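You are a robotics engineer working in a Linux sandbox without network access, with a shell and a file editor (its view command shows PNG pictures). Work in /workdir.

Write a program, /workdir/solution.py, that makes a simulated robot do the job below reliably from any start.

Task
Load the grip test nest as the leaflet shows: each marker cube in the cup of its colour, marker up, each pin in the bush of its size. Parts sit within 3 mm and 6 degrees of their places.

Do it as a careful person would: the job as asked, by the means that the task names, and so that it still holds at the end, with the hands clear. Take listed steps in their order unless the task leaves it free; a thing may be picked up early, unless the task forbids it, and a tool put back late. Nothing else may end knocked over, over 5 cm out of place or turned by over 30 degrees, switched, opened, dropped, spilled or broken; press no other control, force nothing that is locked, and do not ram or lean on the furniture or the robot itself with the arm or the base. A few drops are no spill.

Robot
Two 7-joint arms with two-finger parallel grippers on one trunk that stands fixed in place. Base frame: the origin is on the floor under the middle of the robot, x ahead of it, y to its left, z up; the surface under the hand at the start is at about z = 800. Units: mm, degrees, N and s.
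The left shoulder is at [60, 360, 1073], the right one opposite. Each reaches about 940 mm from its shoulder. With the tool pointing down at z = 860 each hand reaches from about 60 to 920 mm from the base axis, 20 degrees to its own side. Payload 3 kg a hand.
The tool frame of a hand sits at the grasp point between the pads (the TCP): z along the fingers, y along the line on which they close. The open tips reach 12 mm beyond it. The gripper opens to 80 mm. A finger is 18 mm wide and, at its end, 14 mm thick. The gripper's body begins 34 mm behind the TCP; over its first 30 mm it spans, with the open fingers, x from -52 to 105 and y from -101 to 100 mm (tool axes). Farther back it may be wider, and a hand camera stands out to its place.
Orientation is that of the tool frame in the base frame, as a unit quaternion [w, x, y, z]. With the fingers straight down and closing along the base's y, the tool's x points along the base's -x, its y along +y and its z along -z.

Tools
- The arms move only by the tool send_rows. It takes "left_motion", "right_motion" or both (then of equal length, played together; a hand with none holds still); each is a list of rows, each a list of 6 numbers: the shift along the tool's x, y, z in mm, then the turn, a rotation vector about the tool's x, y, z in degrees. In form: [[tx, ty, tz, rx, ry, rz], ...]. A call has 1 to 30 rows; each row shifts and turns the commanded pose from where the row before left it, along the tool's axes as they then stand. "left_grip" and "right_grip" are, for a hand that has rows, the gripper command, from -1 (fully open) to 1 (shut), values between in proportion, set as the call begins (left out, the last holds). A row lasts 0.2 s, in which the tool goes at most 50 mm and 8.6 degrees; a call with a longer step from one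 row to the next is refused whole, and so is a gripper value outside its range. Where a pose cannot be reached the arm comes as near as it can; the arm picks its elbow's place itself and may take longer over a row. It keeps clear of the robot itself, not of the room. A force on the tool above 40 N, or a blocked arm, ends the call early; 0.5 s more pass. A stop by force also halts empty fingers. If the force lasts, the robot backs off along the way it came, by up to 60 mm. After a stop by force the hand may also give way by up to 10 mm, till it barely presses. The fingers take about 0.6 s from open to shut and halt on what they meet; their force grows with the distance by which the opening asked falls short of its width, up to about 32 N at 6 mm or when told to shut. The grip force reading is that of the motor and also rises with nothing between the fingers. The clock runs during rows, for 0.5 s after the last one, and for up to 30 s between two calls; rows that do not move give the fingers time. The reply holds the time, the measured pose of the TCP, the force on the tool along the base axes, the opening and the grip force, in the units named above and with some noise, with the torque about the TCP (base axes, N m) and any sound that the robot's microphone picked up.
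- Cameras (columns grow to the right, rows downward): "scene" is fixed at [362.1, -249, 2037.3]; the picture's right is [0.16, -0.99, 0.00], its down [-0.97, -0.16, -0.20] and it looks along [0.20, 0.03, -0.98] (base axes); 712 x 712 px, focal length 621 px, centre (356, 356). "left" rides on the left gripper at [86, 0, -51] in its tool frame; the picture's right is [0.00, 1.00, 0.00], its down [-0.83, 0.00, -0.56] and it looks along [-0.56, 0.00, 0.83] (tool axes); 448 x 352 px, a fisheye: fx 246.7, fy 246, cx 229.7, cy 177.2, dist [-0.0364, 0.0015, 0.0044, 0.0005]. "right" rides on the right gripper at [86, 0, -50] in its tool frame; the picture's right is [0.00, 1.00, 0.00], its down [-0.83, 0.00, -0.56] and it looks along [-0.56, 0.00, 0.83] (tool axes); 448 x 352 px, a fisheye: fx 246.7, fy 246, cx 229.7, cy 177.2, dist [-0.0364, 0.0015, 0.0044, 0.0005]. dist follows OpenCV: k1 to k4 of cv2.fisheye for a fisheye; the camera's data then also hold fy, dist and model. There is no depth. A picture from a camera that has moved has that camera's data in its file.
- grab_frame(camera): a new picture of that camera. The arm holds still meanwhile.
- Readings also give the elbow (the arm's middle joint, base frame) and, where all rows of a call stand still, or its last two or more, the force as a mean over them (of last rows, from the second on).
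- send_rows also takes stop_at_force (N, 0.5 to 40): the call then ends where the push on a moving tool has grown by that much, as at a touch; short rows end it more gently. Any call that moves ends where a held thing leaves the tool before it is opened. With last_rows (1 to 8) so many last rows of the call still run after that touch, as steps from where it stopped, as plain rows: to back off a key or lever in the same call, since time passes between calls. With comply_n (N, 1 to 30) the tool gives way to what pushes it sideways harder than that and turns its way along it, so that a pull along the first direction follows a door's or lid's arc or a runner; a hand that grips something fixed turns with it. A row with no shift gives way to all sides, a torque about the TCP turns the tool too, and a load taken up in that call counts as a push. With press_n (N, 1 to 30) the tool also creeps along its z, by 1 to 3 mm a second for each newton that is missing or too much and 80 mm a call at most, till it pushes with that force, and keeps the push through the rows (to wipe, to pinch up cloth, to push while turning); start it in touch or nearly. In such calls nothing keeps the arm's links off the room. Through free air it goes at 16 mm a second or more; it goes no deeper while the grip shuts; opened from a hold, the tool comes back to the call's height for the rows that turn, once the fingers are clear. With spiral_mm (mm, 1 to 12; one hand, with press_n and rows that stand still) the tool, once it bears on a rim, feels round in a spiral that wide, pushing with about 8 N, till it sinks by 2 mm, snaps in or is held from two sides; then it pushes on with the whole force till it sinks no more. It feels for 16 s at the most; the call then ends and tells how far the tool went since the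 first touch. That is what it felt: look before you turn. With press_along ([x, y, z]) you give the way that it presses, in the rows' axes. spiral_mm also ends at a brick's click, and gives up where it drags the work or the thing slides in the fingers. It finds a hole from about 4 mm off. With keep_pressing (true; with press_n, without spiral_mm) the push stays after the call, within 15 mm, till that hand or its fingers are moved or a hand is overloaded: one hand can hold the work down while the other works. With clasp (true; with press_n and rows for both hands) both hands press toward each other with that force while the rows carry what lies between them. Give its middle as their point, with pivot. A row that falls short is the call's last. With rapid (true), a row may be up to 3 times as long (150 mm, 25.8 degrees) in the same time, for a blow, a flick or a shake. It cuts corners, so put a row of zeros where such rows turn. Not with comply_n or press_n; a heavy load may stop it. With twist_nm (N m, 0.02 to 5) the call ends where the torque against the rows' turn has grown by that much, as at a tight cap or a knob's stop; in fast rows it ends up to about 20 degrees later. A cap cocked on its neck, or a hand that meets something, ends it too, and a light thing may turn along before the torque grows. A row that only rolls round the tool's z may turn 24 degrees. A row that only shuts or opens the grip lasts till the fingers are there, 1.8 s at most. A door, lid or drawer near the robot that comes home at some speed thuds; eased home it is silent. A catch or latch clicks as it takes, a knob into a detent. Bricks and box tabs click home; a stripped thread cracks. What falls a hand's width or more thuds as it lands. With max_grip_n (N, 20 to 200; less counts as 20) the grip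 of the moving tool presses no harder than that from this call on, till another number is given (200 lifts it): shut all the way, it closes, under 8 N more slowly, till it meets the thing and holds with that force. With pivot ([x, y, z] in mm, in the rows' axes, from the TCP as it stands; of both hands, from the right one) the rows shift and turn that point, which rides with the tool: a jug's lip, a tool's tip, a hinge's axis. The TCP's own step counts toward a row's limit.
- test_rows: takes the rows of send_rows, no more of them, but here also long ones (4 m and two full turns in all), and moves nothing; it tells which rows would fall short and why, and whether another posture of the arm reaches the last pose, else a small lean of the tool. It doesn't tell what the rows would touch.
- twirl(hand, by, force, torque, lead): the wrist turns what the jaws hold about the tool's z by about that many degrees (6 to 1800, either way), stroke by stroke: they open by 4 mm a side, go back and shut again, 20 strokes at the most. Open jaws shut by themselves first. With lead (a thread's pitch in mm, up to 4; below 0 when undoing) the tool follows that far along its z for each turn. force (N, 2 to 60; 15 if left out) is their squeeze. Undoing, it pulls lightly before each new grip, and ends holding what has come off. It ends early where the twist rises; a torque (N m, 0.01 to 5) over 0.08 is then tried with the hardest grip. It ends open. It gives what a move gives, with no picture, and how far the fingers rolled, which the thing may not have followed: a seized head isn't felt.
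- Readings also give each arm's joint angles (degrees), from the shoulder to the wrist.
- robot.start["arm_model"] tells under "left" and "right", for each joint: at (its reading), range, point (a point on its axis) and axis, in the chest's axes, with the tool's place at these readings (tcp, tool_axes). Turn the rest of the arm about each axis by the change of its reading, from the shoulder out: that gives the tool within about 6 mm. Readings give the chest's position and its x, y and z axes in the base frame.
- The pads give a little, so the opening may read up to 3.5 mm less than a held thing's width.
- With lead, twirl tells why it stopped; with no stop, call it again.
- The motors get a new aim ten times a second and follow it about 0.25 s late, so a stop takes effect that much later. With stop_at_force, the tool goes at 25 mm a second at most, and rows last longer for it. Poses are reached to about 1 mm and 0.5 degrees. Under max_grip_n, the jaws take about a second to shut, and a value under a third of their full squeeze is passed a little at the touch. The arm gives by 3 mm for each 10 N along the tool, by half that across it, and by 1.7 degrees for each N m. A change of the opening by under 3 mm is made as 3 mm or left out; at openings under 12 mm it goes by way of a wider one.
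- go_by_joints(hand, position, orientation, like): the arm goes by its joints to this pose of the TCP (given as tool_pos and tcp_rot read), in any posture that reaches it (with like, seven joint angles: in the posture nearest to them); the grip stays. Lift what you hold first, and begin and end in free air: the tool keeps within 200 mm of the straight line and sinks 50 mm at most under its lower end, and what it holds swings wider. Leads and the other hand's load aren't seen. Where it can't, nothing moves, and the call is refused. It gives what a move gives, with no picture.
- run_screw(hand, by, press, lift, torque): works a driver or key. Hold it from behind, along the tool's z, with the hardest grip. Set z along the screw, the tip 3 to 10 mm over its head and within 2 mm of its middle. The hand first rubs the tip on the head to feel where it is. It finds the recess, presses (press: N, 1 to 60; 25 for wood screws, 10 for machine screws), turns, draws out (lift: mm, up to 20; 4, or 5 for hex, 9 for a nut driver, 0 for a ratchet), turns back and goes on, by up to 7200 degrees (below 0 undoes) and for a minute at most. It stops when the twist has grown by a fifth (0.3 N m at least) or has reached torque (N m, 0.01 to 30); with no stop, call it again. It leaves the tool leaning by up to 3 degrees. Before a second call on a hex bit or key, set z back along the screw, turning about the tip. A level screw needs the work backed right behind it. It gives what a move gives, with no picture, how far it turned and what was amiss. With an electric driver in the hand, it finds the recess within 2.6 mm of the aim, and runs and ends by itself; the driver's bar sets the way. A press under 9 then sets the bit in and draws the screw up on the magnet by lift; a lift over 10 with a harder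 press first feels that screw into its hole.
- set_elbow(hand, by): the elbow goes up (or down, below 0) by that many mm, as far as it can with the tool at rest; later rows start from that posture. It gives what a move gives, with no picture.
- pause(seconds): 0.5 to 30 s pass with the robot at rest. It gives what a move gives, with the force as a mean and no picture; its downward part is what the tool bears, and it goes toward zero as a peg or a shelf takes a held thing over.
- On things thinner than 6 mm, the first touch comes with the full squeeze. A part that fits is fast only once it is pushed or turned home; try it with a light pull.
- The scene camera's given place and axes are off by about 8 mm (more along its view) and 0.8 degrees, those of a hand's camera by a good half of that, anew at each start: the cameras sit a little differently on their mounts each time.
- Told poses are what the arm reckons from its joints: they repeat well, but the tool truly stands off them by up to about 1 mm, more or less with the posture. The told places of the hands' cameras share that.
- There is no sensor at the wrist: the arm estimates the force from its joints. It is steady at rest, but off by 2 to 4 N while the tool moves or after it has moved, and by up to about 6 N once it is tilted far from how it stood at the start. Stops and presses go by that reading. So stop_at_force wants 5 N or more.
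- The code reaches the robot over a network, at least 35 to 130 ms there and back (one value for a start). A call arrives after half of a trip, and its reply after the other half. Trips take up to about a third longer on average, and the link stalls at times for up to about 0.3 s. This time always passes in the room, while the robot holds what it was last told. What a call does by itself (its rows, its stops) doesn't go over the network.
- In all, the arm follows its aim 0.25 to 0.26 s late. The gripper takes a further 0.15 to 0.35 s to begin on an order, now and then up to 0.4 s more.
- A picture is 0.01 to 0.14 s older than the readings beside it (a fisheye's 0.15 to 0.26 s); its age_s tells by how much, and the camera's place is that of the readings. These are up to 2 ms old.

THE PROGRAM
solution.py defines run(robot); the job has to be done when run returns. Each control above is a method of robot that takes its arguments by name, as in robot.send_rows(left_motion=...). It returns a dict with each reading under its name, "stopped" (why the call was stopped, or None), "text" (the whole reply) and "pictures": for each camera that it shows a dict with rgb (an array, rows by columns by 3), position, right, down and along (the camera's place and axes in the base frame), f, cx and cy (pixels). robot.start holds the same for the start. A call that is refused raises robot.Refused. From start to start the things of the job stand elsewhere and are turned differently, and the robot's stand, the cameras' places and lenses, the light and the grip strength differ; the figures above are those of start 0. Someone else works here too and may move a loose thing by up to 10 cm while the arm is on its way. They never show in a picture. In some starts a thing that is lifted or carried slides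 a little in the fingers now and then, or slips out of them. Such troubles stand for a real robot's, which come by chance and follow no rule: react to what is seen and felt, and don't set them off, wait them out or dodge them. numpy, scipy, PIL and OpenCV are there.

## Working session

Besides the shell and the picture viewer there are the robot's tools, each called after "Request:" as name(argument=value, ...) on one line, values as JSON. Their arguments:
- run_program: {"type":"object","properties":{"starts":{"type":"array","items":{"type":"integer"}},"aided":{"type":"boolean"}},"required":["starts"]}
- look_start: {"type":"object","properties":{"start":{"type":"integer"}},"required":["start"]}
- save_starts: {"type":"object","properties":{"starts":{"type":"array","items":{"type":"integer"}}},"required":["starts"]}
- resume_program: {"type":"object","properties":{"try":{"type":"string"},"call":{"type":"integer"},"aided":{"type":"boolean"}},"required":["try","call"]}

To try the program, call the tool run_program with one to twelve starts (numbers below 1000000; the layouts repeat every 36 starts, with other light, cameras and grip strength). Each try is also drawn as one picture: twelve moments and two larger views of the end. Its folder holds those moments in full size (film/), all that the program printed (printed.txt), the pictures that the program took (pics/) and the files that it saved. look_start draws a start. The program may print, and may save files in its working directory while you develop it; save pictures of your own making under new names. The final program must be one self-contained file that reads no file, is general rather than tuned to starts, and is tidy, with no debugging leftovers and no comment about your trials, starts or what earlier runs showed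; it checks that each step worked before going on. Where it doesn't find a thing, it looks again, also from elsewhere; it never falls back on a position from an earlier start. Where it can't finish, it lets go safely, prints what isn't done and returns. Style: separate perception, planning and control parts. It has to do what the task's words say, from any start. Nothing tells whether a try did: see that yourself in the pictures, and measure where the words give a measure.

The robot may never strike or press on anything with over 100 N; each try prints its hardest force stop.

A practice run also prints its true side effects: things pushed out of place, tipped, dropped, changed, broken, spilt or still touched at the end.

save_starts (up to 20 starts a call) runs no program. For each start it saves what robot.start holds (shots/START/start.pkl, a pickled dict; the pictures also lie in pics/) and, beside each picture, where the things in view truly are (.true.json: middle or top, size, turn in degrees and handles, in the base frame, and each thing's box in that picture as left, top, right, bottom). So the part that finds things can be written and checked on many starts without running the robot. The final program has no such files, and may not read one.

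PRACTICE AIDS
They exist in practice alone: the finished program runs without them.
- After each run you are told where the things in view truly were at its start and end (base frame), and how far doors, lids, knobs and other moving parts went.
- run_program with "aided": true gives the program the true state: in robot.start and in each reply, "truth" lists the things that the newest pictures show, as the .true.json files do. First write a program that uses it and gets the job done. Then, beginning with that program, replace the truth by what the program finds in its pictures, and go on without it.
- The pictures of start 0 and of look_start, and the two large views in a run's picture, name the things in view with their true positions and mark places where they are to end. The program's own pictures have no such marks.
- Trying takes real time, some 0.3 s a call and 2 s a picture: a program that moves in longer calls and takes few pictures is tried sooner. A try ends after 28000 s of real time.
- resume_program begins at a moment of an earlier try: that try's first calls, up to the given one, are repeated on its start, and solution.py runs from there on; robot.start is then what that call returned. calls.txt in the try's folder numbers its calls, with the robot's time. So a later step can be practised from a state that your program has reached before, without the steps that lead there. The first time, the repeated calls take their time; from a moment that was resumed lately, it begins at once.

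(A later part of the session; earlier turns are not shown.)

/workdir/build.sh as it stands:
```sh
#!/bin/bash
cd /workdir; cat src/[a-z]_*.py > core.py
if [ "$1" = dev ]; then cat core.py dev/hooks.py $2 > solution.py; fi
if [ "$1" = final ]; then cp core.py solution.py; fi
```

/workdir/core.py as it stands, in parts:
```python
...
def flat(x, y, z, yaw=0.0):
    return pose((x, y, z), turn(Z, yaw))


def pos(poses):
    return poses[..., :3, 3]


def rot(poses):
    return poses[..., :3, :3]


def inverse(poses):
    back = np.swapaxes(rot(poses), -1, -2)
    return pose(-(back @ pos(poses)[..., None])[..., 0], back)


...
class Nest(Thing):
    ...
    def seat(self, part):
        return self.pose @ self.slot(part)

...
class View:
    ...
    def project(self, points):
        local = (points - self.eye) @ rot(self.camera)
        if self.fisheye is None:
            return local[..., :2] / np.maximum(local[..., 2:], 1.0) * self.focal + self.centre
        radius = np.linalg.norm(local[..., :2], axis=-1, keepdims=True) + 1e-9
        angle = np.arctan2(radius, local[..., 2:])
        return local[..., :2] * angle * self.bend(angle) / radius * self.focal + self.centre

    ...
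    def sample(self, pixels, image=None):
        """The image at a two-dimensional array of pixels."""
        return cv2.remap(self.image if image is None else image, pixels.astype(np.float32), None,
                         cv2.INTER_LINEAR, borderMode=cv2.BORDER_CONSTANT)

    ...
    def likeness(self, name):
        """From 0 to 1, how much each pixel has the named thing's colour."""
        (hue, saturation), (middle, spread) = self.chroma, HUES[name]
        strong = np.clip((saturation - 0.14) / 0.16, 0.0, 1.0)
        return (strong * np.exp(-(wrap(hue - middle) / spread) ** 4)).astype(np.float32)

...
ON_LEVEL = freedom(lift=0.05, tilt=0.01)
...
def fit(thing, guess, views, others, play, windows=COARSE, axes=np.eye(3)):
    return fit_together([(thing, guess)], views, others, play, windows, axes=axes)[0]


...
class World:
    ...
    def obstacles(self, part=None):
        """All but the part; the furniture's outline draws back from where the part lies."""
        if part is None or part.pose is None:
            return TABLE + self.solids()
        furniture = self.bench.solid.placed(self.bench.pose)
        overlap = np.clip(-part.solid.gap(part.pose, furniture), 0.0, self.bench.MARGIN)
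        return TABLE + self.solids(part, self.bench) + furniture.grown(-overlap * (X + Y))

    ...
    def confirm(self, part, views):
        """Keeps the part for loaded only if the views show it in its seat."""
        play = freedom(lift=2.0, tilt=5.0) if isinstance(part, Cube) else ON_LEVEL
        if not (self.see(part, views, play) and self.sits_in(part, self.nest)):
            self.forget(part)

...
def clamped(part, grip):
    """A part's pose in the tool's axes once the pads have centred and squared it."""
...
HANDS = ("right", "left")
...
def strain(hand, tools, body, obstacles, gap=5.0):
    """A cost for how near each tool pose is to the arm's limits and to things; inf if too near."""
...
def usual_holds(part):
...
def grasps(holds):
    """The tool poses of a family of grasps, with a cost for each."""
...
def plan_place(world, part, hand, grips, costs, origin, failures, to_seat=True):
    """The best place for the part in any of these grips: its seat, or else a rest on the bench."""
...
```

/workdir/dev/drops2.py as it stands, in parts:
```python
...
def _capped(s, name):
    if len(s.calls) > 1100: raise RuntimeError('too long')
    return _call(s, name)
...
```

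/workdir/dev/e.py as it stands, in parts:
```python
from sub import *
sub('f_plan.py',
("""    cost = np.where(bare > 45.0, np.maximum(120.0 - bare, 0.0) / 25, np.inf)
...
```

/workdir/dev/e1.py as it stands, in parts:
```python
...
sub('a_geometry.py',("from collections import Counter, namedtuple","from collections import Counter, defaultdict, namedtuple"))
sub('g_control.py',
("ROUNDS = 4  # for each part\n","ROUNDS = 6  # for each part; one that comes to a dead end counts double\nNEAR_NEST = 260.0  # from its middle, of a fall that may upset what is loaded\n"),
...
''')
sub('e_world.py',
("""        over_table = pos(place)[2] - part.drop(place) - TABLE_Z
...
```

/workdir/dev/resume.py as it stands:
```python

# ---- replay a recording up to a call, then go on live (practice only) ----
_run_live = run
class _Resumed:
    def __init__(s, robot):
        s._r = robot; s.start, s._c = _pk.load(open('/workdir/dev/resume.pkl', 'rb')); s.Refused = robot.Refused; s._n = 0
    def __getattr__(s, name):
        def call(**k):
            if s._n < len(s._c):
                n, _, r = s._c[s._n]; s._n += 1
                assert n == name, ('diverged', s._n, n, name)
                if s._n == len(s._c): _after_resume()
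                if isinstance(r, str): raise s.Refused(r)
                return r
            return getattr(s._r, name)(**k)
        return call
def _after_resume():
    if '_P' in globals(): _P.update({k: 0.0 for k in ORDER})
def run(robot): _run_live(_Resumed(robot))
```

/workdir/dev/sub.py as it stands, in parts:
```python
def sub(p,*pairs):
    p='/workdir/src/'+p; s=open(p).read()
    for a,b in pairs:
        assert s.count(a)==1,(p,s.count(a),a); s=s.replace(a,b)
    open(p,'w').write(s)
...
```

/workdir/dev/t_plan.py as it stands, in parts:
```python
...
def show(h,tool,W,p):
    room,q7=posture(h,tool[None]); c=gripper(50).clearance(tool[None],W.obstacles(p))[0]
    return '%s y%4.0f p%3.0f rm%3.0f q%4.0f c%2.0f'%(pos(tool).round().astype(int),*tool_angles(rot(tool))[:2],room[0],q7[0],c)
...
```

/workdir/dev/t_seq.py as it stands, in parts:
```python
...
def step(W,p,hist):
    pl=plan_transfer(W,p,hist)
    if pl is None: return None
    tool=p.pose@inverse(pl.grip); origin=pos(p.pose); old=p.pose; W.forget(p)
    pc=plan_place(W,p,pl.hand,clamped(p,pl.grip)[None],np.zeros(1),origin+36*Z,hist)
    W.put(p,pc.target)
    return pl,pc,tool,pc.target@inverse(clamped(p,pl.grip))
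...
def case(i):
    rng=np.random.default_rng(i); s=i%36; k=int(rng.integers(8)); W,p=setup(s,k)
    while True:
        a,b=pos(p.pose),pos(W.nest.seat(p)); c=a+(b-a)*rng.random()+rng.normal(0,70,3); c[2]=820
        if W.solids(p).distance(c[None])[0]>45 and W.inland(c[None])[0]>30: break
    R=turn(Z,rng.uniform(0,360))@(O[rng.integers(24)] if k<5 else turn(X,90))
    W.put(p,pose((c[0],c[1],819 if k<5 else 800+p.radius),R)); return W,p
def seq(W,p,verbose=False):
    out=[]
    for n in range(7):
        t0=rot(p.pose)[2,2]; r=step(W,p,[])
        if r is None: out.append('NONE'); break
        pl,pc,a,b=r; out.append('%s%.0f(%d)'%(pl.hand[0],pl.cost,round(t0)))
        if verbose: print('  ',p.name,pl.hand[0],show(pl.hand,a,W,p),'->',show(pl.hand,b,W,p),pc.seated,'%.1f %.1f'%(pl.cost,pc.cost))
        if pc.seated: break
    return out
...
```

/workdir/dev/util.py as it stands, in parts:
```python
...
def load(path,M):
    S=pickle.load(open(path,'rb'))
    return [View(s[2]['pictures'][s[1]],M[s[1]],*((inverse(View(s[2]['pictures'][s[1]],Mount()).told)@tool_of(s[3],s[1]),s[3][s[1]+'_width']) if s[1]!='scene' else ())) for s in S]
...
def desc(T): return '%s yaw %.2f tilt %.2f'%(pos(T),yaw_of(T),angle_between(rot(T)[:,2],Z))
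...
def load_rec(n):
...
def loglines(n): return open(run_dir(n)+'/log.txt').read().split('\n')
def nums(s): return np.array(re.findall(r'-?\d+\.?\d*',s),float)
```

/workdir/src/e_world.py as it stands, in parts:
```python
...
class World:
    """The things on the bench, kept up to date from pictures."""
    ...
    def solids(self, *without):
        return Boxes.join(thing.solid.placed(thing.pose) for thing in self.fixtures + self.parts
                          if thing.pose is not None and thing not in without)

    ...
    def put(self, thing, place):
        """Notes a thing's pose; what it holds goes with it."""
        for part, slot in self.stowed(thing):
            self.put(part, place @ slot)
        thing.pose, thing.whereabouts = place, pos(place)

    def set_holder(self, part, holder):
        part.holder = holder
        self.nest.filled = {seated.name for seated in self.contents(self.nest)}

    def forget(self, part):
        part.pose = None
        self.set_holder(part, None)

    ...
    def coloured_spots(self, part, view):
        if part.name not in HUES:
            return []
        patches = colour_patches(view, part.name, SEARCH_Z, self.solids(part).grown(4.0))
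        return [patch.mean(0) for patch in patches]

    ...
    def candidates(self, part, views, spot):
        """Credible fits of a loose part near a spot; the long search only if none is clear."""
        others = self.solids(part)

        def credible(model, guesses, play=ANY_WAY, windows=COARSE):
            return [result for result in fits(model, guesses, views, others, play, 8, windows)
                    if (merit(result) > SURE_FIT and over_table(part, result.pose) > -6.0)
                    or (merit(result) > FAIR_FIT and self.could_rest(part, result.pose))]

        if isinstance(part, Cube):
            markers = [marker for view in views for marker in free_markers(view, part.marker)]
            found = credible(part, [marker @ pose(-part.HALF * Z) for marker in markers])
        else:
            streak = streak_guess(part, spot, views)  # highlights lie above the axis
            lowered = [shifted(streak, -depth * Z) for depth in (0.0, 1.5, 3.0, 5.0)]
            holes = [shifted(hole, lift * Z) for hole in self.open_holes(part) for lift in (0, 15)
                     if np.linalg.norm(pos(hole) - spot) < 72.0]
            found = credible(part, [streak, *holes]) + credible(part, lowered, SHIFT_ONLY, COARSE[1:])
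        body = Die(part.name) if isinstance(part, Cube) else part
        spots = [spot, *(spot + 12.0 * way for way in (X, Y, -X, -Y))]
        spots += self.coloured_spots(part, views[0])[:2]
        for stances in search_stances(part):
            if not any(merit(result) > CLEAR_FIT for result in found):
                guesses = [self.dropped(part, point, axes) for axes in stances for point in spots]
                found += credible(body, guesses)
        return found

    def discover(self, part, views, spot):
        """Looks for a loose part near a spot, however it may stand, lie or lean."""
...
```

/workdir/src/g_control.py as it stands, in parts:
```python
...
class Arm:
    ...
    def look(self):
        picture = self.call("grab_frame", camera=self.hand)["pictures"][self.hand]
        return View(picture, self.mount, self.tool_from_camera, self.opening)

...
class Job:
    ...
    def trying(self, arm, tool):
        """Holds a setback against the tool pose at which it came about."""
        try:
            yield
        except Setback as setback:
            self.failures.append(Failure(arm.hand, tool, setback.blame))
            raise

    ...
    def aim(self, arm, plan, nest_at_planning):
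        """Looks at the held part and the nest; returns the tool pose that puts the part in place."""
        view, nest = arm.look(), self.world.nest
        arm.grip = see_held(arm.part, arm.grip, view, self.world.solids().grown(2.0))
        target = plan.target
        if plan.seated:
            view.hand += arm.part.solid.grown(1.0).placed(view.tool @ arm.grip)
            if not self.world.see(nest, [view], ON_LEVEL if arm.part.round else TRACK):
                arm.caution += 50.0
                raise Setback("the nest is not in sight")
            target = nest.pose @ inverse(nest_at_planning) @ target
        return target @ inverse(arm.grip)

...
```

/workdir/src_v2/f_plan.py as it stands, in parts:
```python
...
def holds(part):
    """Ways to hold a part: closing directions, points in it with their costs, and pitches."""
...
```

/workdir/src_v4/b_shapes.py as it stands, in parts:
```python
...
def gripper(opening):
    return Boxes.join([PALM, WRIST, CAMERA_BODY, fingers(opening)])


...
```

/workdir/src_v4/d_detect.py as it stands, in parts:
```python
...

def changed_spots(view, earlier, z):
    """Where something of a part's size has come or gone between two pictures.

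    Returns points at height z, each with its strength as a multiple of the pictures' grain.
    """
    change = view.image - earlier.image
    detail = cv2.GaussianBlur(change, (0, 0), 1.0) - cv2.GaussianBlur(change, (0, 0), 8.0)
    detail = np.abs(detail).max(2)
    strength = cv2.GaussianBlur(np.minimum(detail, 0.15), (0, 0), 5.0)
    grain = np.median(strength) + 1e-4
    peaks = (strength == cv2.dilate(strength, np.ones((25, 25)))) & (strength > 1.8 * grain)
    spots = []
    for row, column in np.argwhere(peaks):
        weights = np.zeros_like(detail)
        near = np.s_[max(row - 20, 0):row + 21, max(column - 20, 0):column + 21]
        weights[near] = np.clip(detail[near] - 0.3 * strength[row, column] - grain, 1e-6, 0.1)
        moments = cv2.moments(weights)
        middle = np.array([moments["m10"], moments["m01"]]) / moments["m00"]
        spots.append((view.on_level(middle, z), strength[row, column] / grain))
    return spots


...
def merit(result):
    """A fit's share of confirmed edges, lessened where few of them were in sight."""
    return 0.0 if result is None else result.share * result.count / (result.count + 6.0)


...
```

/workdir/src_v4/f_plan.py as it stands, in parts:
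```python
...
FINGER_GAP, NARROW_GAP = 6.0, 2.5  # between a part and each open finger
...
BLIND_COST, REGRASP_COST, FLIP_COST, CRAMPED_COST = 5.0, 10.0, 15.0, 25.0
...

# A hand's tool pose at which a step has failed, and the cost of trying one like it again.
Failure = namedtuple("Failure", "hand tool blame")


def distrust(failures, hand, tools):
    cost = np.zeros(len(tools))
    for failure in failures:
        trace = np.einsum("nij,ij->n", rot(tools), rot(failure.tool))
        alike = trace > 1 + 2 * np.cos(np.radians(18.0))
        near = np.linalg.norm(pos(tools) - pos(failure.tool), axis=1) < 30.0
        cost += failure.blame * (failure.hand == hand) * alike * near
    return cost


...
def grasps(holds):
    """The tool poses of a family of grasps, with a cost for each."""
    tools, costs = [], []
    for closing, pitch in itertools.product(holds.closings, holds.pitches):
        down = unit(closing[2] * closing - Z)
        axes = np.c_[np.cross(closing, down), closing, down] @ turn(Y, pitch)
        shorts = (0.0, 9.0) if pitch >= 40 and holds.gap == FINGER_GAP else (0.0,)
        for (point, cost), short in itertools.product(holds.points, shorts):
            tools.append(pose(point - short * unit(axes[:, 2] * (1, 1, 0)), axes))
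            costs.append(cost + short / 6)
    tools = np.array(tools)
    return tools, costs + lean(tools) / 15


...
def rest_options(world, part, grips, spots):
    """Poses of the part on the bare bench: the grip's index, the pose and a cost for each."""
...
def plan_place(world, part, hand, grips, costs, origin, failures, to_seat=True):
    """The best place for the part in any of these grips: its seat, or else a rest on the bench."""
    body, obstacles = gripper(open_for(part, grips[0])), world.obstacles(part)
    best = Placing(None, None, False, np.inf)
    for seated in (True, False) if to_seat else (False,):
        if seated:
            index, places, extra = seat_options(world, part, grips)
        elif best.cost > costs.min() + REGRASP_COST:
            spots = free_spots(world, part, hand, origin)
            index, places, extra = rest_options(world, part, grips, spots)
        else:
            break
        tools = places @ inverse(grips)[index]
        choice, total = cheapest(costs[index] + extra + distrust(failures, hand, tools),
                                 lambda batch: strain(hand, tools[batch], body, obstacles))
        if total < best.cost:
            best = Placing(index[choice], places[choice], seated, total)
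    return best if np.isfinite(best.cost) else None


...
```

```bash
cd /workdir/dev; export OMP_NUM_THREADS=1 OPENBLAS_NUM_THREADS=1; cat > t_dbg.py <<'E'
from t_seq import *
for i in (40,98):
    W,p=case(i); seq(W,p,True)
    tools,own=grasps(usual_holds(p)[0]); ob=W.obstacles(p)
    n=rot(p.pose)[:,2]; print('marker',n,pos(p.pose))
    for h in HANDS:
      st=strain(h,tools,gripper(50),ob)
      for t,o,s in zip(tools,own,st):
        if rot(t)[:,2]@n<-0.3 and (h=='right' or np.isfinite(s)):
            g=clamped(p,inverse(t)@p.pose); pc=plan_place(W,p,h,g[None],np.zeros(1),pos(p.pose),[]) if np.isfinite(s) else None
            print(h,show(h,t,W,p),'%.1f %.1f'%(o,s),pc and (show(h,pc.target@inverse(g),W,p),round(pc.cost,1),round(rot(pc.target)[2,2])))
    break
E
timeout 500 python t_dbg.py; grep -n "def gripper" -B32 -A8 ../src/b_shapes.py
```

```text
   orange r [ 530 -126  830] y -28 p  0 rm 42 q  55 c18 -> [ 520 -420  830] y  80 p  0 rm 30 q -85 c18 False 26.1 25.7
   orange r [ 520 -420  830] y -10 p  0 rm 30 q   5 c18 -> [ 520 -420  830] y   0 p  0 rm 30 q  -5 c18 False 25.4 25.4
   orange r [ 520 -420  830] y   0 p  0 rm 30 q  -5 c18 -> [ 520 -420  830] y   0 p  0 rm 30 q  -5 c18 False 25.4 25.4
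   orange r [ 520 -420  830] y  -0 p  0 rm 30 q  -5 c18 -> [ 520 -420  830] y   0 p  0 rm 30 q  -5 c18 False 25.4 25.4
   orange r [ 520 -420  830] y  -0 p  0 rm 30 q  -5 c18 -> [ 520 -420  830] y   0 p  0 rm 30 q  -5 c18 False 25.4 25.4
   orange r [ 520 -420  830] y  -0 p  0 rm 30 q  -5 c18 -> [ 520 -420  830] y   0 p  0 rm 30 q  -5 c18 False 25.4 25.4
   orange r [ 520 -420  830] y  -0 p  0 rm 30 q  -5 c18 -> [ 520 -420  830] y   0 p  0 rm 30 q  -5 c18 False 25.4 25.4
marker [-1. -0.  0.] [ 520. -420.  819.]
right [ 520 -420  830] y  -0 p-20 rm 22 q  25 c15 1.3 0.2 ('[ 520 -420  830] y  -0 p-20 rm 22 q  25 c15', np.float64(26.2), 0)
right [ 520 -420  833] y  -0 p-20 rm 24 q  35 c18 4.3 0.2 ('[ 520 -420  833] y  -0 p-20 rm 24 q  35 c18', np.float64(26.3), 0)
right [ 520 -420  824] y  -0 p-20 rm 21 q  15 c 9 1.8 0.2 ('[ 520 -420  824] y  -0 p-20 rm 21 q  15 c 9', np.float64(26.2), 0)
right [ 520 -420  830] y  -0 p-28 rm 20 q-145 c15 1.9 1.0 ('[ 520 -420  830] y  -0 p-28 rm 20 q-145 c15', np.float64(27.3), 0)
right [ 520 -420  833] y  -0 p-28 rm 24 q-140 c18 4.9 0.9 ('[ 520 -420  833] y  -0 p-28 rm 24 q-140 c18', np.float64(27.2), 0)
right [ 520 -420  824] y  -0 p-28 rm 20 q-145 c 9 2.4 1.1 ('[ 520 -420  824] y  -0 p-28 rm 20 q-145 c 9', np.float64(27.4), 0)
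right [ 520 -420  830] y  -0 p-33 rm 20 q-140 c13 2.2 0.9 ('[ 520 -420  830] y  -0 p-33 rm 20 q-140 c13', np.float64(27.4), 0)
right [ 520 -420  833] y  -0 p-33 rm 21 q-140 c16 5.2 0.9 ('[ 520 -420  833] y  -0 p-33 rm 21 q-140 c16', np.float64(27.4), 0)
right [ 520 -420  824] y  -0 p-33 rm 20 q-140 c 7 2.7 1.3 ('[ 520 -420  824] y  -0 p-33 rm 20 q-140 c 7', np.float64(27.7), 0)
right [ 520 -420  830] y 180 p 20 rm 22 q-155 c15 1.3 1.0 ('[ 520 -420  830] y 160 p 20 rm 30 q -95 c15', np.float64(26.9), 0)
right [ 520 -420  833] y 180 p 20 rm 24 q-145 c18 4.3 1.0 ('[ 520 -420  833] y 160 p 20 rm 29 q-100 c18', np.float64(27.0), 0)
right [ 520 -420  824] y 180 p 20 rm 21 q-165 c 9 1.8 1.2 ('[ 520 -420  824] y 180 p 20 rm 21 q-165 c 9', np.float64(27.2), 0)
right [ 520 -420  830] y 180 p 30 rm 23 q  40 c15 2.0 0.3 ('[ 520 -420  830] y 180 p 30 rm 23 q  40 c15', np.float64(26.6), 0)
right [ 520 -420  833] y 180 p 30 rm 23 q  40 c18 5.0 0.3 ('[ 520 -420  833] y 180 p 30 rm 23 q  40 c18', np.float64(26.6), 0)
right [ 520 -420  824] y 180 p 30 rm 22 q  40 c 9 2.5 0.4 ('[ 520 -420  824] y 180 p 30 rm 22 q  40 c 9', np.float64(26.8), 0)
right [ 520 -420  830] y 180 p 40 rm 20 q  55 c15 2.7 0.4 ('[ 520 -420  830] y 180 p 40 rm 20 q  55 c15', np.float64(27.1), 0)
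right [ 511 -420  830] y 180 p 40 rm 20 q  55 c15 4.2 0.4 ('[ 511 -420  830] y 180 p 40 rm 20 q  55 c15', np.float64(27.1), 0)
right [ 520 -420  833] y 180 p 40 rm 21 q  55 c18 5.7 0.4 ('[ 520 -420  833] y 180 p 40 rm 21 q  55 c18', np.float64(27.1), 0)
right [ 511 -420  833] y 180 p 40 rm 20 q  55 c18 7.2 0.4 ('[ 511 -420  833] y 180 p 40 rm 20 q  55 c18', np.float64(27.1), 0)
right [ 520 -420  824] y 180 p 40 rm 21 q  60 c 9 3.2 0.5 ('[ 520 -420  824] y 180 p 40 rm 21 q  60 c 9', np.float64(27.2), 0)
right [ 511 -420  824] y 180 p 40 rm 21 q  60 c 9 4.7 0.5 ('[ 511 -420  824] y 180 p 40 rm 21 q  60 c 9', np.float64(27.2), 0)
right [ 520 -420  830] y 180 p 45 rm 16 q  70 c15 3.0 0.9 ('[ 520 -420  830] y 160 p 45 rm 19 q -60 c15', np.float64(27.5), 0)
right [ 511 -420  830] y 180 p 45 rm 16 q  70 c15 4.5 1.0 ('[ 512 -417  830] y 160 p 45 rm 19 q -55 c15', np.float64(27.5), 0)
right [ 520 -420  833] y 180 p 45 rm 17 q  70 c18 6.0 0.8 ('[ 520 -420  833] y 160 p 45 rm 20 q -60 c18', np.float64(27.5), 0)
right [ 511 -420  833] y 180 p 45 rm 16 q  70 c18 7.5 0.9 ('[ 512 -417  833] y 160 p 45 rm 19 q -55 c18', np.float64(27.5), 0)
right [ 520 -420  824] y 180 p 45 rm 15 q  70 c 9 3.5 1.2 ('[ 520 -420  824] y 160 p 45 rm 18 q -55 c 9', np.float64(27.7), 0)
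right [ 511 -420  824] y 180 p 45 rm 15 q  70 c 9 5.0 1.4 ('[ 512 -417  824] y 160 p 45 rm 18 q -55 c 9', np.float64(27.8), 0)
right [ 520 -420  830] y 180 p 50 rm  8 q  60 c15 3.3 4.3 ('[ 520 -420  830] y-160 p 50 rm 26 q  20 c15', np.float64(28.2), 0)
right [ 511 -420  830] y 180 p 50 rm  8 q  60 c15 4.8 4.7 ('[ 512 -423  830] y-160 p 50 rm 26 q  15 c15', np.float64(28.1), 0)
right [ 520 -420  833] y 180 p 50 rm  9 q  60 c18 6.3 4.0 ('[ 520 -420  833] y-160 p 50 rm 26 q  20 c18', np.float64(28.2), 0)
right [ 511 -420  833] y 180 p 50 rm  8 q  60 c18 7.8 4.3 ('[ 512 -423  833] y-160 p 50 rm 25 q  20 c18', np.float64(28.2), 0)
right [ 520 -420  824] y 180 p 50 rm  7 q  60 c 9 3.8 5.1 ('[ 520 -420  824] y-160 p 50 rm 28 q  15 c 9', np.float64(28.2), 0)
right [ 511 -420  824] y 180 p 50 rm  6 q  55 c 9 5.3 5.5 ('[ 512 -423  824] y-160 p 50 rm 26 q  15 c 9', np.float64(28.2), 0)
right [ 520 -420  830] y 180 p 55 rm  1 q  40 c11 3.7 inf None
right [ 511 -420  830] y 180 p 55 rm  0 q  40 c11 5.2 inf None
right [ 520 -420  833] y 180 p 55 rm  1 q  45 c14 6.7 inf None
right [ 511 -420  833] y 180 p 55 rm  1 q  40 c14 8.2 inf None
right [ 520 -420  824] y 180 p 55 rm  0 q  40 c 5 4.2 inf None
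right [ 511 -420  824] y 180 p 55 rm -0 q  35 c 5 5.7 inf None
right [ 520 -420  830] y 180 p 60 rm -4 q  10 c 6 4.0 inf None
right [ 511 -420  830] y 180 p 60 rm -4 q   5 c 6 5.5 inf None
right [ 520 -420  833] y 180 p 60 rm -4 q  10 c 9 7.0 inf None
right [ 511 -420  833] y 180 p 60 rm -4 q   5 c 9 8.5 inf None
right [ 520 -420  824] y 180 p 60 rm -4 q   5 c-0 4.5 inf None
right [ 511 -420  824] y 180 p 60 rm -4 q   5 c-0 6.0 inf None
346-        Boxes.span((-13, 13), (-75, 75), (0, 17), flat(-506, 97, 0, -6.5)),  # pen
347-        Boxes.span((-842, -570), (-6, 150), (0, 50)),  # console
348-        Boxes.span((-835, -580), (20, 120), (0, 80)),  # its controls
349-        Boxes.span((-842, -570), (110, 160), (0, 125)),  # its display
350-        Boxes.span((-65, 65), (-50, 50), (0, 15), flat(-891, -277, 0, 4)),  # chequered board
351-        Boxes.span((-1186, -1006), (-348, -118), (0, 18)),  # scale
352-        Boxes.span((-1065, -1017), (-343, -295), (0, 26)),  # its button
353-        Boxes.span((-1156, -1052), (-80, -4), (0, 32)),  # sponge
354-        Boxes.span((-1166, -1071), (15, 105), (0, 260)),  # spray bottle
355-        Boxes.span((-1186, -936), (175, 255), (0, 115))])  # socket
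356-
357-    def __init__(self):
358-        super().__init__("bench")
359-
360-    def edges(self, eye):
361-        return self.marker.pattern
362-
363-
364-TABLE = Boxes.span((0, 1600), (-1600, 1600), (TABLE_Z - 300, TABLE_Z))
365-
366-# The hand, in the tool's axes.
367-PALM = Boxes.span((-25, 25), (-103, 103), (-56, -34))
368-WRIST = Boxes.join([Boxes.span((-32, 32), (-107, 107), (-155, -56)),
369-                    Boxes.span((-53, -28), (-19, 19), (-86, -43)),
370-                    Boxes.span((-47, 47), (-47, 47), (-270, -100))])
371-BETWEEN_FINGERS = Boxes.span((-25, 25), (-25, 25), (-40, -4))
372-FOREARM_AT_REST = Boxes.span((-160, 560), (-130, 130), (-400, -140))
373-CAMERA = pose((86.0, 0.0, -51.0), turn(Y, -34.0))
374-CAMERA_BODY = (Boxes.span((-14, 14), (-14, 14), (-26, 1), CAMERA)
375-               + Boxes.span((30, 90), (-8, 8), (-105, -62)))
376-
377-
378:def gripper(opening):
379-    return Boxes.join([PALM, WRIST, CAMERA_BODY, fingers(opening)])
380-
381-
382-def fingers(opening):
383-    steps = ((9.5, (0, 15), (-10, 12)), (10, (7, 21), (-18, -10)), (11, (9, 27), (-35, -18)))
384-    return Boxes.join(Boxes.span((-x, x), side * (opening / 2 + np.array(ys)), zs)
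385-                      for side in (1, -1) for x, ys, zs in steps)
386-
```

```bash
cd /workdir/dev; export OMP_NUM_THREADS=1 OPENBLAS_NUM_THREADS=1; cat > e2.py <<'E'
from sub import *
sub('f_plan.py',
("""        shorts = (0.0, 9.0) if pitch >= 40 and holds.gap == FINGER_GAP else (0.0,)
""","""        for_tipping = (pitch >= 40 or pitch <= -28) and holds.gap == FINGER_GAP
        shorts = (0.0, 9.0) if for_tipping else (0.0,)
"""),
("""# A hand's tool pose at which a step has failed, and the cost of trying one like it again.
Failure = namedtuple("Failure", "hand tool blame")


def distrust(failures, hand, tools):
    cost = np.zeros(len(tools))
    for failure in failures:
        trace = np.einsum("nij,ij->n", rot(tools), rot(failure.tool))
        alike = trace > 1 + 2 * np.cos(np.radians(18.0))
        near = np.linalg.norm(pos(tools) - pos(failure.tool), axis=1) < 30.0
        cost += failure.blame * (failure.hand == hand) * alike * near
    return cost
""","""# A pose that was tried, and the cost of trying one like it again: that of a hand at a step that
# failed, or (with no hand) one in which the part has already been laid down.
Trial = namedtuple("Trial", "hand pose blame")


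def distrust(trials, hand, poses):
    cost = np.zeros(len(poses))
    for trial in trials:
        trace = np.einsum("nij,ij->n", rot(poses), rot(trial.pose))
        alike = trace > 1 + 2 * np.cos(np.radians(24.0))
        near = np.linalg.norm(pos(poses) - pos(trial.pose), axis=1) < 30.0
        cost += trial.blame * (trial.hand == hand) * alike * near
    return cost
"""),
("""            index, places, extra = rest_options(world, part, grips, spots)
""","""            index, places, extra = rest_options(world, part, grips, spots)
            extra += distrust(failures, None, places)
"""))
sub('g_control.py',("Failure(arm.hand, tool, setback.blame)","Trial(arm.hand, tool, setback.blame)"),
("""        if plan.seated:
            world.confirm(part, [arm.look()])
""","""        if plan.seated:
            world.confirm(part, [arm.look()])
        else:
            self.failures.append(Trial(None, part.pose, REGRASP_COST))
"""))
import re
for f in ('f_plan.py','g_control.py'):
    s=open('/workdir/src/'+f).read(); open('/workdir/src/'+f,'w').write(re.sub(r'\bfailures\b','trials',s))
E
python e2.py; sed -i 's/^    W.put(p,pc.target)$/    W.put(p,pc.target); hist.append(Trial(None,p.pose,REGRASP_COST))/; s/^    out=\[\]$/    out=[]; hist=[]/; s/r=step(W,p,\[\])/r=step(W,p,hist)/' t_seq.py; cd ..; ./build.sh none; cd dev; (timeout 550 python t_seq.py 0 150 > /tmp/s1.txt &  timeout 550 python t_seq.py 150 300 > /tmp/s2.txt; wait); cat /tmp/s1.txt /tmp/s2.txt
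```

```text
[(('pin', 2), 37), (('pin', 3), 25), ((0, 1), 14), ((1, 1), 22), ((1, 2), 26), ((1, 3), 8), ((2, 2), 8), ((2, 3), 10)] 225.5712926387787
216 brass [955. 314. 808.] ['NONE']
[(('pin', 2), 44), (('pin', 3), 16), (('pin', 99), 1), ((0, 1), 11), ((0, 2), 1), ((1, 1), 27), ((1, 2), 25), ((1, 3), 9), ((2, 2), 7), ((2, 3), 9)] 245.5591197013855
```

```bash
cd /workdir/dev; export OMP_NUM_THREADS=1 OPENBLAS_NUM_THREADS=1; cat > cut18.py <<'E'
from util import *
V,M=load_rec((18,21)); L=loglines((18,21)); out=[]; pics=[]
for l in L:
    m=re.match(r'#(\d+) pic right',l)
    if m: pics.append(int(m.group(1)))
    if 'DISCOVER' in l:
        n=nums(l); 
        if len(out)<8 or (not 'blue' in l and len(out)<18): out.append((l.split()[1],n[:3],[V[i] for i in pics[-int(n[3]):]]))
for _,_,vs in out:
    for v in vs: v.image=v.image.astype(np.float16)
pickle.dump(out,open('/tmp/d18.pkl','wb')); print([(a,b) for a,b,c in out])
print([l for l in L if 'sight nest 3' in l][0],[l for l in L if 'sight rack' in l][-1],[l for l in L if 'sight bench' in l][-1],[l for l in L if 'sight pin block' in l][-1])
E
timeout 300 python cut18.py; sed -n 95,195p ../src/b_shapes.py; grep -n "HUES" -A6 ../src/b_shapes.py | head -20
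```

```text
[('yellow', array([795.05,  53.82, 818.  ])), ('green', array([670.2 , -21.52, 818.  ])), ('blue', array([ 812.33, -363.48,  818.  ])), ('blue', array([ 831.01, -308.89,  818.  ])), ('blue', array([ 747.44, -445.93,  818.  ])), ('blue', array([ 759.44, -297.91,  818.  ])), ('blue', array([ 743.53, -314.86,  818.  ])), ('blue', array([ 699.94, -371.18,  818.  ])), ('red', array([ 811.61, -363.05,  818.  ])), ('green', array([ 830.97, -308.9 ,  818.  ])), ('green', array([ 811.58, -363.08,  818.  ])), ('green', array([ 747.66, -445.84,  818.  ])), ('orange', array([ 747.6, -446. ,  818. ])), ('copper', array([ 830.97, -308.8 ,  818.  ])), ('copper', array([ 811.59, -363.05,  818.  ])), ('copper', array([ 747.58, -445.87,  818.  ])), ('copper', array([ 714.03, -168.62,  818.  ])), ('red', array([ 528.  , -472.96,  818.  ]))]
   sight nest 3 [ 770.94 -314.04  800.05] y-88.7 t0.0 m0.93 n1098 d [ 0.04 -0.16  0.06  0.    0.01 -0.26] 0.4s    sight rack 1 [764.68 -17.22 800.  ] y-84.8 t0.0 m0.91 n190 d [-0.16 -1.03  0.19 -0.   -0.   -0.01] 0.1s    sight bench 1 [ 933.75 -657.87  800.  ] y-90.0 t0.0 m0.92 n72 d [-0.48  0.69 -0.    0.   -0.   -0.11] 0.0s    sight pin block 1 [772.66 222.09 800.  ] y-104.0 t0.0 m0.77 n108 d [ 0.22 -2.45  0.   -0.    0.    0.04] 0.1s
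class Thing:
    """Something on the bench: its pose (None while not known) and the thing that holds it."""

    solid = Boxes()
    convex, round = True, False

    def __init__(self, name):
        self.name, self.pose, self.holder = name, None, None
        self.store = None  # the holder in which it belongs before the job
        self.whereabouts = None  # the point at which it was last seen or felt

    def edges(self, eye):
        """The edges that face an eye; both in the thing's own axes."""
        raise NotImplementedError


class Die(Thing):
    """The coloured body of a cube, whichever way its marker faces."""

    HALF = 19.0
    solid = Boxes(np.eye(4), [HALF] * 3)

    def width(self, grip):
        return 2 * self.HALF

    def edges(self, eye):
        return box_edges(np.full(3, self.HALF - 0.35), eye, tint(self.name), EITHER_WAY, 9)


class Cube(Die):
    """A die with its marker on the face toward +z."""

    def __init__(self, name):
        super().__init__(name)
        self.marker = Marker(MARKERS[name], 28.0)

    def misfit(self, place, wanted):
        """How far, in mm and degrees, the cube at one pose is from another."""
        return apart(place, wanted)

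    def drop(self, place):
        """How far its lowest point lies below its middle."""
        return self.HALF * np.abs(rot(place)[2]).sum()

    def edges(self, eye):
        body = super().edges(eye)
        if unit(eye - self.HALF * Z)[2] < 0.2:
            return pick_edges(body, body.contrast.any(1))
        body = pick_edges(body, body.contrast.any(1) & (body.points[:, 2] < self.HALF - 1))
        return join_edges([body, place_edges(self.marker.pattern, pose(self.HALF * Z))])


class Pin(Thing):
    """A metal cylinder along z whose ends are alike."""

    HALF = 30.0
    CHAMFER = 0.8
    round = True

    def __init__(self, name):
        super().__init__(name)
        self.radius = PIN_RADII[name]
        self.solid = Boxes.column(self.radius, (-self.HALF, self.HALF))

    @staticmethod
    def by_its_ends(grip):
        return abs(grip[1, 2]) > 0.8

    def width(self, grip):
        """Its size between the pads, given its pose in the tool's axes."""
        return 2 * (self.HALF if self.by_its_ends(grip) else self.radius)

    def misfit(self, place, wanted):
        """How far, in mm and degrees, the pin at one pose is from another."""
        angle = angle_between(rot(place)[:, 2], rot(wanted)[:, 2])
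        return np.linalg.norm(pos(place) - pos(wanted)), min(angle, 180.0 - angle)

    def drop(self, place):
        """How far its lowest point lies below its middle."""
        return self.HALF * abs(place[2, 2]) + self.radius * np.hypot(*place[:2, 2])

    def edges(self, eye):
        groups, colour = [], tint(self.name)
        off_axis = np.hypot(*eye[:2])
        if off_axis > 2 * self.radius:
            spread = np.degrees(np.arccos(self.radius / off_axis))
            for outward in turn(Z, [spread, -spread]) @ (eye * (1, 1, 0) / off_axis):
                groups.append(line(self.radius * outward, Z, self.HALF - 3, -outward, colour, 19))
        for end in (Z, -Z):
            rim = circle(end * (self.HALF - self.CHAMFER / 2), self.radius - self.CHAMFER / 2, colour)
            sight = unit(eye - rim.points)
            wall, cap = -np.sum(sight * rim.inward, 1), sight @ end
            far_side = pick_edges(rim, (wall < -0.1) & (cap > 0.1))
            near_side = pick_edges(rim, (wall > 0.1) & (cap < -0.05))
            crease = pick_edges(rim, (wall > 0.1) & (cap > 0.35))
            groups += [far_side, edges(near_side.points, near_side.along, -end, colour),
                       edges(*crease[:3], EITHER_WAY)]
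        return join_edges(groups)


class Nest(Thing):
7:HUES = {"blue": (-126, 25), "yellow": (45, 10), "red": (3, 9), "green": (129, 25),
8-        "orange": (20, 8), "copper": (21, 10), "brass": (40, 10)}  # middle and spread
9-HUE_AXES = np.array([[1.0, -0.5, -0.5], [0.0, 0.866, -0.866]])
10-MARKERS = {"blue": "11011 01110 01010 01011 11100", "yellow": "11100 00101 10110 01001 11011",
11-           "red": "10110 01101 11001 00111 10010", "green": "01101 10011 00110 11100 01011",
12-           "orange": "00111 11010 01001 10101 01110"}
13-BENCH_MARKER = "011100 001000 100100 000001 010010 111011"
--
54:    if name not in HUES:
55-        return EITHER_WAY
56:    return unit(turn(Z, HUES[name][0])[:2, 0] @ HUE_AXES)
57-
58-
59-def box_edges(half, eye, outline, crease, count=7):
60-    """The outline and the creases of a box round the origin."""
61-    groups = []
62-    for i, j in ((0, 1), (0, 2), (1, 2)):
```

```bash
cd /workdir/dev; export OMP_NUM_THREADS=1 OPENBLAS_NUM_THREADS=1; cat > e3.py <<'E'
from sub import *
sub('d_detect.py',("""def changed_spots(view, earlier, z):""",'''def colour_peaks(name, spot, views):
    """The two points round and above a spot at which the views agree best on that colour."""
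    points = spot + np.mgrid[-72:73:6, -72:73:6, 0:61:6].reshape(3, -1).T
    shares = [view.sample(view.project(points)[None], cv2.GaussianBlur(view.likeness(name), (0, 0), 9.0))
              for view in views]
    score = np.sqrt(shares).sum((0, 1))
    first = points[score.argmax()]
    return [first, points[(score * (np.linalg.norm((points - first)[:, :2], axis=1) > 30.0)).argmax()]]


def changed_spots(view, earlier, z):'''))
sub('e_world.py',("""        spots += self.coloured_spots(part, views[0])[:2]
""","""        spots += self.coloured_spots(part, views[0])[:2]
        if isinstance(part, Cube):
            spots += colour_peaks(part.name, spot, views)
"""))
E
python e3.py; cd ..; ./build.sh none; cd dev; cat > t18.py <<'E'
from util import *
import time
D=pickle.load(open('/tmp/d18.pkl','rb'))
def world():
    W=World(); W.bench.pose=flat(934,-657.9,800,-90); W.nest.pose=flat(768.4,-313.2,800,-88.6); W.put(W.rack,flat(764.7,-17,800,-84.8)); W.put(W.block,flat(772.6,224,800,-104))
    for p in W.parts[:6]: W.forget(p)
    y=W.parts[1]; W.put(y,W.nest.seat(y)); W.set_holder(y,W.nest); return W
for name,spot,views in D[2:13]:
    for v in views: v.image=v.image.astype(np.float32)
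    W=world(); p=next(q for q in W.parts if q.name==name); t=time.time()
    r=W.discover(p,views,spot); print(name,spot,colour_peaks(name,spot,views),r,desc(p.pose) if r else '', '%.2f'%merit(fit(p,p.pose,views,W.solids(p),ON_LEVEL*.001,(1.5,))) if r else '','%.1f'%(time.time()-t),flush=True)
E
timeout 500 python t18.py
```

```text
blue [ 812.33 -363.48  818.  ] [array([ 764.33, -291.48,  860.  ]), array([ 752.33, -321.48,  878.  ])] False   21.7
blue [ 831.01 -308.89  818.  ] [array([ 771.01, -278.89,  860.  ]), array([ 765.01, -308.89,  860.  ])] True [ 770.22 -277.67  863.51] yaw 125.45 tilt 147.13 0.94 23.3
blue [ 747.44 -445.93  818.  ] [array([ 717.44, -373.93,  878.  ]), array([ 777.44, -517.93,  854.  ])] False   28.2
blue [ 759.44 -297.91  818.  ] [array([ 771.44, -279.91,  860.  ]), array([ 747.44, -303.91,  872.  ])] True [ 770.46 -277.52  862.68] yaw -148.75 tilt 147.75 0.90 14.0
blue [ 743.53 -314.86  818.  ] [array([ 767.53, -278.86,  860.  ]), array([ 797.53, -266.86,  842.  ])] True [ 770.68 -277.63  862.77] yaw 125.22 tilt 146.32 0.86 21.6
blue [ 699.94 -371.18  818.  ] [array([ 753.94, -299.18,  866.  ]), array([ 729.94, -323.18,  878.  ])] False   19.2
red [ 811.61 -363.05  818.  ] [array([ 829.61, -309.05,  836.  ]), array([ 799.61, -327.05,  872.  ])] True [ 821.95 -307.85  826.95] yaw 103.13 tilt 89.96 0.82 1.0
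green [ 830.97 -308.9   818.  ] [array([ 902.97, -326.9 ,  878.  ]), array([ 902.97, -290.9 ,  878.  ])] False   16.6
green [ 811.58 -363.08  818.  ] [array([ 883.58, -339.08,  878.  ]), array([ 739.58, -333.08,  878.  ])] False   17.3
green [ 747.66 -445.84  818.  ] [array([ 675.66, -373.84,  878.  ]), array([ 705.66, -379.84,  878.  ])] True [ 640.99 -177.64  818.74] yaw 156.95 tilt 90.00 0.81 1.3
orange [ 747.6 -446.   818. ] [array([ 753.6, -446. ,  818. ]), array([ 723.6, -452. ,  842. ])] True [ 749.99 -446.92  818.7 ] yaw 101.82 tilt 179.92 0.95 2.8
```

```bash
cd /workdir; sed -i 's/len(s.calls) > 1100/len(s.calls) > 1300/' dev/drops2.py; ./build.sh dev "dev/drops2.py dev/resume.py"; python -c "import solution"
```

```text
(no output)
```

Request:
resume_program(try="017_start21", call=197)

```text
start 21: the program ran to its end; ended at 637 s after 144 calls; force stops 0; side effects: none; picture: runs/019_start21/film.png
truly, at the start (base frame, mm): grip test nest middle [772.0, -313.0, 827.0], turned -88.0 degrees; blue marker cube middle [807.0, -795.0, 819.0], turned -93.0 degrees; green marker cube middle [732.0, -19.0, 827.0], turned -85.0 degrees; orange marker cube middle [797.0, -12.0, 827.0], turned -85.0 degrees; red marker cube middle [725.0, 47.0, 827.0], turned -86.0 degrees; yellow marker cube middle [791.0, 53.0, 827.0], turned -86.0 degrees; copper pin middle [762.0, 186.0, 836.0], turned -104.0 degrees; steel pin middle [772.0, 226.0, 836.0], turned -104.0 degrees; brass pin middle [782.0, 267.0, 836.0], turned -104.0 degrees; parts scale tare button middle [614.0, 385.0, 819.0], slid to -0.0 (shut 0.0, open 2.0); chequered calibration board middle [655.0, 235.0, 807.0], turned -86.0 degrees; parts scale middle [700.0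, 440.0, 809.0], turned -90.0 degrees; pin block middle [772.0, 226.0, 815.0], turned -104.0 degrees; blank sheet middle [742.0, -328.0, 800.0], its own corners [[593.0, -223.0, 800.0], [593.0, -433.0, 800.0], [890.0, -433.0, 800.0], [890.0, -223.0, 800.0]], 100% lying open; cube rack middle [764.0, -16.0, 811.0], turned -85.0 degrees; sponge middle [890.0, 450.0, 816.0]
truly, at the end (base frame, mm): grip test nest middle [771.0, -311.0, 827.0], turned -88.0 degrees; blue marker cube middle [746.0, -313.0, 861.0], turned -43.0 degrees; green marker cube middle [682.0, -253.0, 831.0], turned -73.0 degrees; orange marker cube middle [687.0, -376.0, 831.0], turned -118.0 degrees; red marker cube middle [808.0, -372.0, 845.0], turned -88.0 degrees; yellow marker cube middle [804.0, -250.0, 845.0], turned -58.0 degrees; copper pin middle [871.0, -248.0, 838.0], turned -138.0 degrees; steel pin middle [874.0, -308.0, 838.0], turned 123.0 degrees; brass pin middle [875.0, -368.0, 838.0], turned -150.0 degrees
truly, parts that move: parts scale tare button slides from 0 (shut) to 2 (open) mm: -0 at the start, -0 to -0 on the way, -0 at the end; clear button slides from 0 (shut) to 3 (open) mm: -0 at the start, -0 to -0 on the way, -0 at the end; calibrate button slides from 0 (shut) to 3 (open) mm: -0 at the start, -0 to -0 on the way, -0 at the end; console power switch turns from -12 (shut) to 12 (open) degrees: 12 at the start, 12 to 12 on the way, 12 at the end; scan button slides from 0 (shut) to 3 (open) mm: -0 at the start, -0 to -0 on the way, -0 at the end; red stop button slides from 0 (shut) to 8 (open) mm: 0 at the start, 0 to 0 on the way, 0 at the end
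yellow: it slipped out of the fingers
green: it slipped out of the fingers
copper: it slipped out of the fingers
Trying again: the right arm fell short of its aim
brass: it slipped out of the fingers
All parts are in the nest.
```

```bash
cd /workdir; sed -n 293,335p runs/019_start21/log.txt | cut -c1-190; head -c 600 runs/019_start21/calls.txt; echo; tail -3 runs/019_start21/calls.txt;  sed -n 195,200p runs/019_start21/calls.txt; sed -n 293,299p runs/018_start21/log.txt | cut -c1-190
```

```text
#197 337s r 19 [745.2, -244.7, 951.1] [ 30.3 -32.1  -0.3] w 0.0 F [1.4, 0.5, -2.1] q [-30  32  39 115 -18  12 -14]  stopped in row 19 (right hand): the held thing left the tool 
SETBACK it slipped out of the fingers
#199 369s r 16 [328.9, -374.5, 1090.8] [-30.1  -0.4   0.1] w 0.0 F [2.4, 0.8, -1.0] q [ -3 -55   0 161   0  74  27]   
#200 370s r 3 [328.9, -374.5, 1090.8] [-30.   -0.3   0.2] w 0.0 F [2.4, 0.6, -1.0] q [ -3 -55   0 161   0  74  27]   
SETBACK the right arm fell short of its aim
#202 373s r 9 [318.9, -620.9, 1118.5] [-29.9   0.1  -0.2] w 0.0 F [0.8, 0.7, -1.2] q [-16 -38 -25 144 -16  72  -1]   
#203 pic scene
   sight bench 1 [ 933.75 -657.88  800.  ] y-90.0 t0.0 m0.92 n72 d [-0.48  0.69 -0.    0.   -0.   -0.11] 0.0s
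   sight nest 1 [ 771.71 -314.48  800.  ] y-88.5 t0.0 m0.92 n195 d [ 0.38 -1.42  0.22  0.02 -0.11 -0.11] 0.2s
   sight rack 1 [764.66 -17.51 800.  ] y-85.0 t0.0 m0.90 n190 d [ 0.03 -1.02  0.59  0.06 -0.05 -0.12] 0.1s
   sight pin block 1 [772.3  221.71 800.  ] y-104.0 t0.0 m0.81 n116 d [-0.33 -3.03  0.61  0.01 -0.24  0.46] 0.1s
#205 377s r 15 [738.8, -289.2, 979.4] [-36.6   0.3   0.3] w 79.9 F [2.7, -0.5, -2.6] q [ 8 28 -2 92  1 60 42] ['right_grip']  
#206 pic right
#208 381s r 14 [740.6, -342.4, 979.4] [43.7 -0.3  0.2] w 79.9 F [1.3, 0.2, -0.6] q [ -6  28   9  94  -5  58 -39] ['right_grip']  
#209 pic right
   sight nest 2 [ 771.38 -314.07  800.12] y-88.6 t0.3 m0.92 n361 d [ 0.06 -1.    0.34 -0.15  0.11 -0.11] 0.3s
   sight blue 2 [ 746.32 -314.91  861.59] y-43.6 t0.5 m0.87 n135 d [ 0.06  0.36 -0.06  0.71 -0.17  0.31] 0.2s
   CHECK blue [0.57 0.74]
   sight nest 2 [ 771.38 -314.07  800.11] y-88.6 t0.3 m0.92 n361 d [ 0.    0.   -0.01 -0.   -0.   -0.  ] 0.3s
   sight yellow 2 [ 805.71 -251.97  844.92] y-58.3 t0.3 m0.92 n154 d [-0.35  0.02 -0.12 -0.15  0.4   0.28] 0.2s
   CHECK yellow [0.25 0.57]
   sight nest 2 [ 771.38 -314.08  800.12] y-88.5 t0.3 m0.92 n363 d [-0.01 -0.01  0.   -0.    0.01  0.  ] 0.3s
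   sight red 2 [ 808.71 -374.81  845.63] y-88.6 t0.7 m0.93 n145 d [ 0.08 -0.89  0.51 -0.72 -0.29 -0.05] 0.2s
   CHECK red [0.92 0.67]
   sight nest 2 [ 771.38 -314.07  800.12] y-88.6 t0.3 m0.92 n365 d [ 0.    0.01  0.    0.    0.   -0.  ] 0.3s
   sight green 2 [ 683.06 -254.71  831.31] y-73.3 t0.3 m0.93 n131 d [ 0.39  0.1  -0.36  0.07 -1.15  0.02] 0.2s
   CHECK green [0.64 0.59]
   sight nest 2 [ 771.39 -314.07  800.11] y-88.6 t0.3 m0.92 n364 d [ 0.    0.   -0.01 -0.01 -0.    0.  ] 0.3s
   sight orange 2 [ 687.15 -377.28  831.89] y-118.5 t0.6 m0.93 n143 d [ 0.13  0.16 -0.09 -0.9   0.18 -0.14] 0.2s
   CHECK orange [0.65 0.39]
#211 387s r 15 [320.0, -621.5, 1119.6] [-29.7   0.3  -0.2] w 79.9 F [1.6, 0.1, -1.3] q [-32 -34 -11 144  -6  71 -10]   
#212 388s r 0 [320.0, -620.5, 1120.2] [-29.7  -0.2  -0.1] w 79.9 F [3.1, -0.7, -0.9] q [-19 -37 -22 144 -14  72  -3] ['hand', 'position', 'orientation', 'like']  
#213 pic scene
   sight bench 1 [ 933.75 -657.88  800.  ] y-90.0 t0.0 m0.92 n72 d [-0.48  0.69 -0.    0.   -0.   -0.1 ] 0.0s
   sight nest 1 [ 771.68 -314.47  800.  ] y-88.6 t0.0 m0.93 n195 d [ 0.3  -0.4  -0.1   0.18 -0.22 -0.  ] 0.1s
   sight rack 1 [764.65 -17.51 800.  ] y-85.0 t0.0 m0.89 n188 d [ 0.02 -1.03  0.59  0.06 -0.05 -0.09] 0.1s
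   sight pin block 1 [772.36 221.79 800.  ] y-103.9 t0.0 m0.80 n134 d [-0.28 -2.95  0.61  0.02 -0.24  0.51] 0.1s
   LEADS [[768.0, 79.0], [745.0, -245.0], [872.0, -251.0], [777.0, 220.0], [818.0, -366.0], [742.0, -8.0], [797.0, -0.0], [739.0, 44.0]]
#215 393s l 18 [762.8, 121.5, 957.5] [-81.7   0.1  -0.1] w 79.9 F [0.3, -0.1, 0.1] q [ 17  42   2  74  -2  64 -62] ['left_grip']  
#216 pic left
#218 396s l 11 [728.5, 94.8, 957.7] [-21.6   0.   -0.1] w 79.9 F [1.2, 1.6, -1.0] q [26 37 -6 82  4 61 -2] ['left_grip']  
#219 pic left
#221 399s l 11 [734.9, 52.1, 958.3] [38.3  0.  -0. ] w 79.9 F [-1.6, 0.8, 0.2] q [ 36  43 -17  74  12  66  57] ['left_grip']  
1 0.1 s test_rows
2 3.3 s send_rows
3 3.4 s test_rows
4 6.6 s send_rows
5 6.6 s grab_frame
6 8.3 s test_rows
7 12.0 s send_rows
8 12.1 s grab_frame
9 12.2 s test_rows
10 14.8 s send_rows
11 14.8 s grab_frame
12 15.0 s test_rows
13 17.6 s send_rows
14 17.6 s grab_frame
15 19.7 s test_rows
16 23.2 s send_rows
17 24.7 s go_by_joints
18 24.8 s test_rows
19 29.1 s send_rows
20 29.2 s grab_frame
21 29.4 s test_rows
22 31.9 s send_rows
23 32.0 s grab_frame
24 32.1 s test_rows
25 34.7 s send_rows
26 34.8 s grab_frame
27 38.3 s test_rows
28 42.9 s send_rows
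29 44.3 s go_by_joints
30 44.4 s grab_frame
3
339 632.5 s test_rows
340 636.1 s send_rows
341 637.4 s go_by_joints
195 332.8 s send_rows
196 332.9 s test_rows
197 335.2 s send_rows
198 365.3 s test_rows
199 369.1 s send_rows
200 370.3 s send_rows
#197 337s r 19 [745.2, -244.7, 951.1] [ 30.3 -32.1  -0.3] w 0.0 F [1.4, 0.5, -2.1] q [-30  32  39 115 -18  12 -14]  stopped in row 19 (right hand): the held thing left the tool 
SETBACK it slipped out of the fingers
#199 371s r 16 [319.3, -618.7, 1119.6] [-30.    0.1   0. ] w 0.0 F [0.6, 0.5, -1.4] q [-72 -38  23 144  14  72 -28]   
#200 373s r 0 [320.0, -619.8, 1119.5] [-29.8  -0.1  -0.1] w 0.0 F [2.3, -0.4, -0.6] q [-19 -37 -22 144 -14  72  -3] ['hand', 'position', 'orientation', 'like']  
#201 pic scene
   sight bench 1 [ 933.75 -657.88  800.  ] y-90.0 t0.0 m0.92 n72 d [-0.48  0.69 -0.    0.   -0.   -0.1 ] 0.0s
   sight nest 1 [ 768.56 -313.97  800.  ] y-88.7 t0.0 m0.90 n190 d [-2.76 -0.9   0.22  0.02 -0.11 -0.25] 0.1s
```

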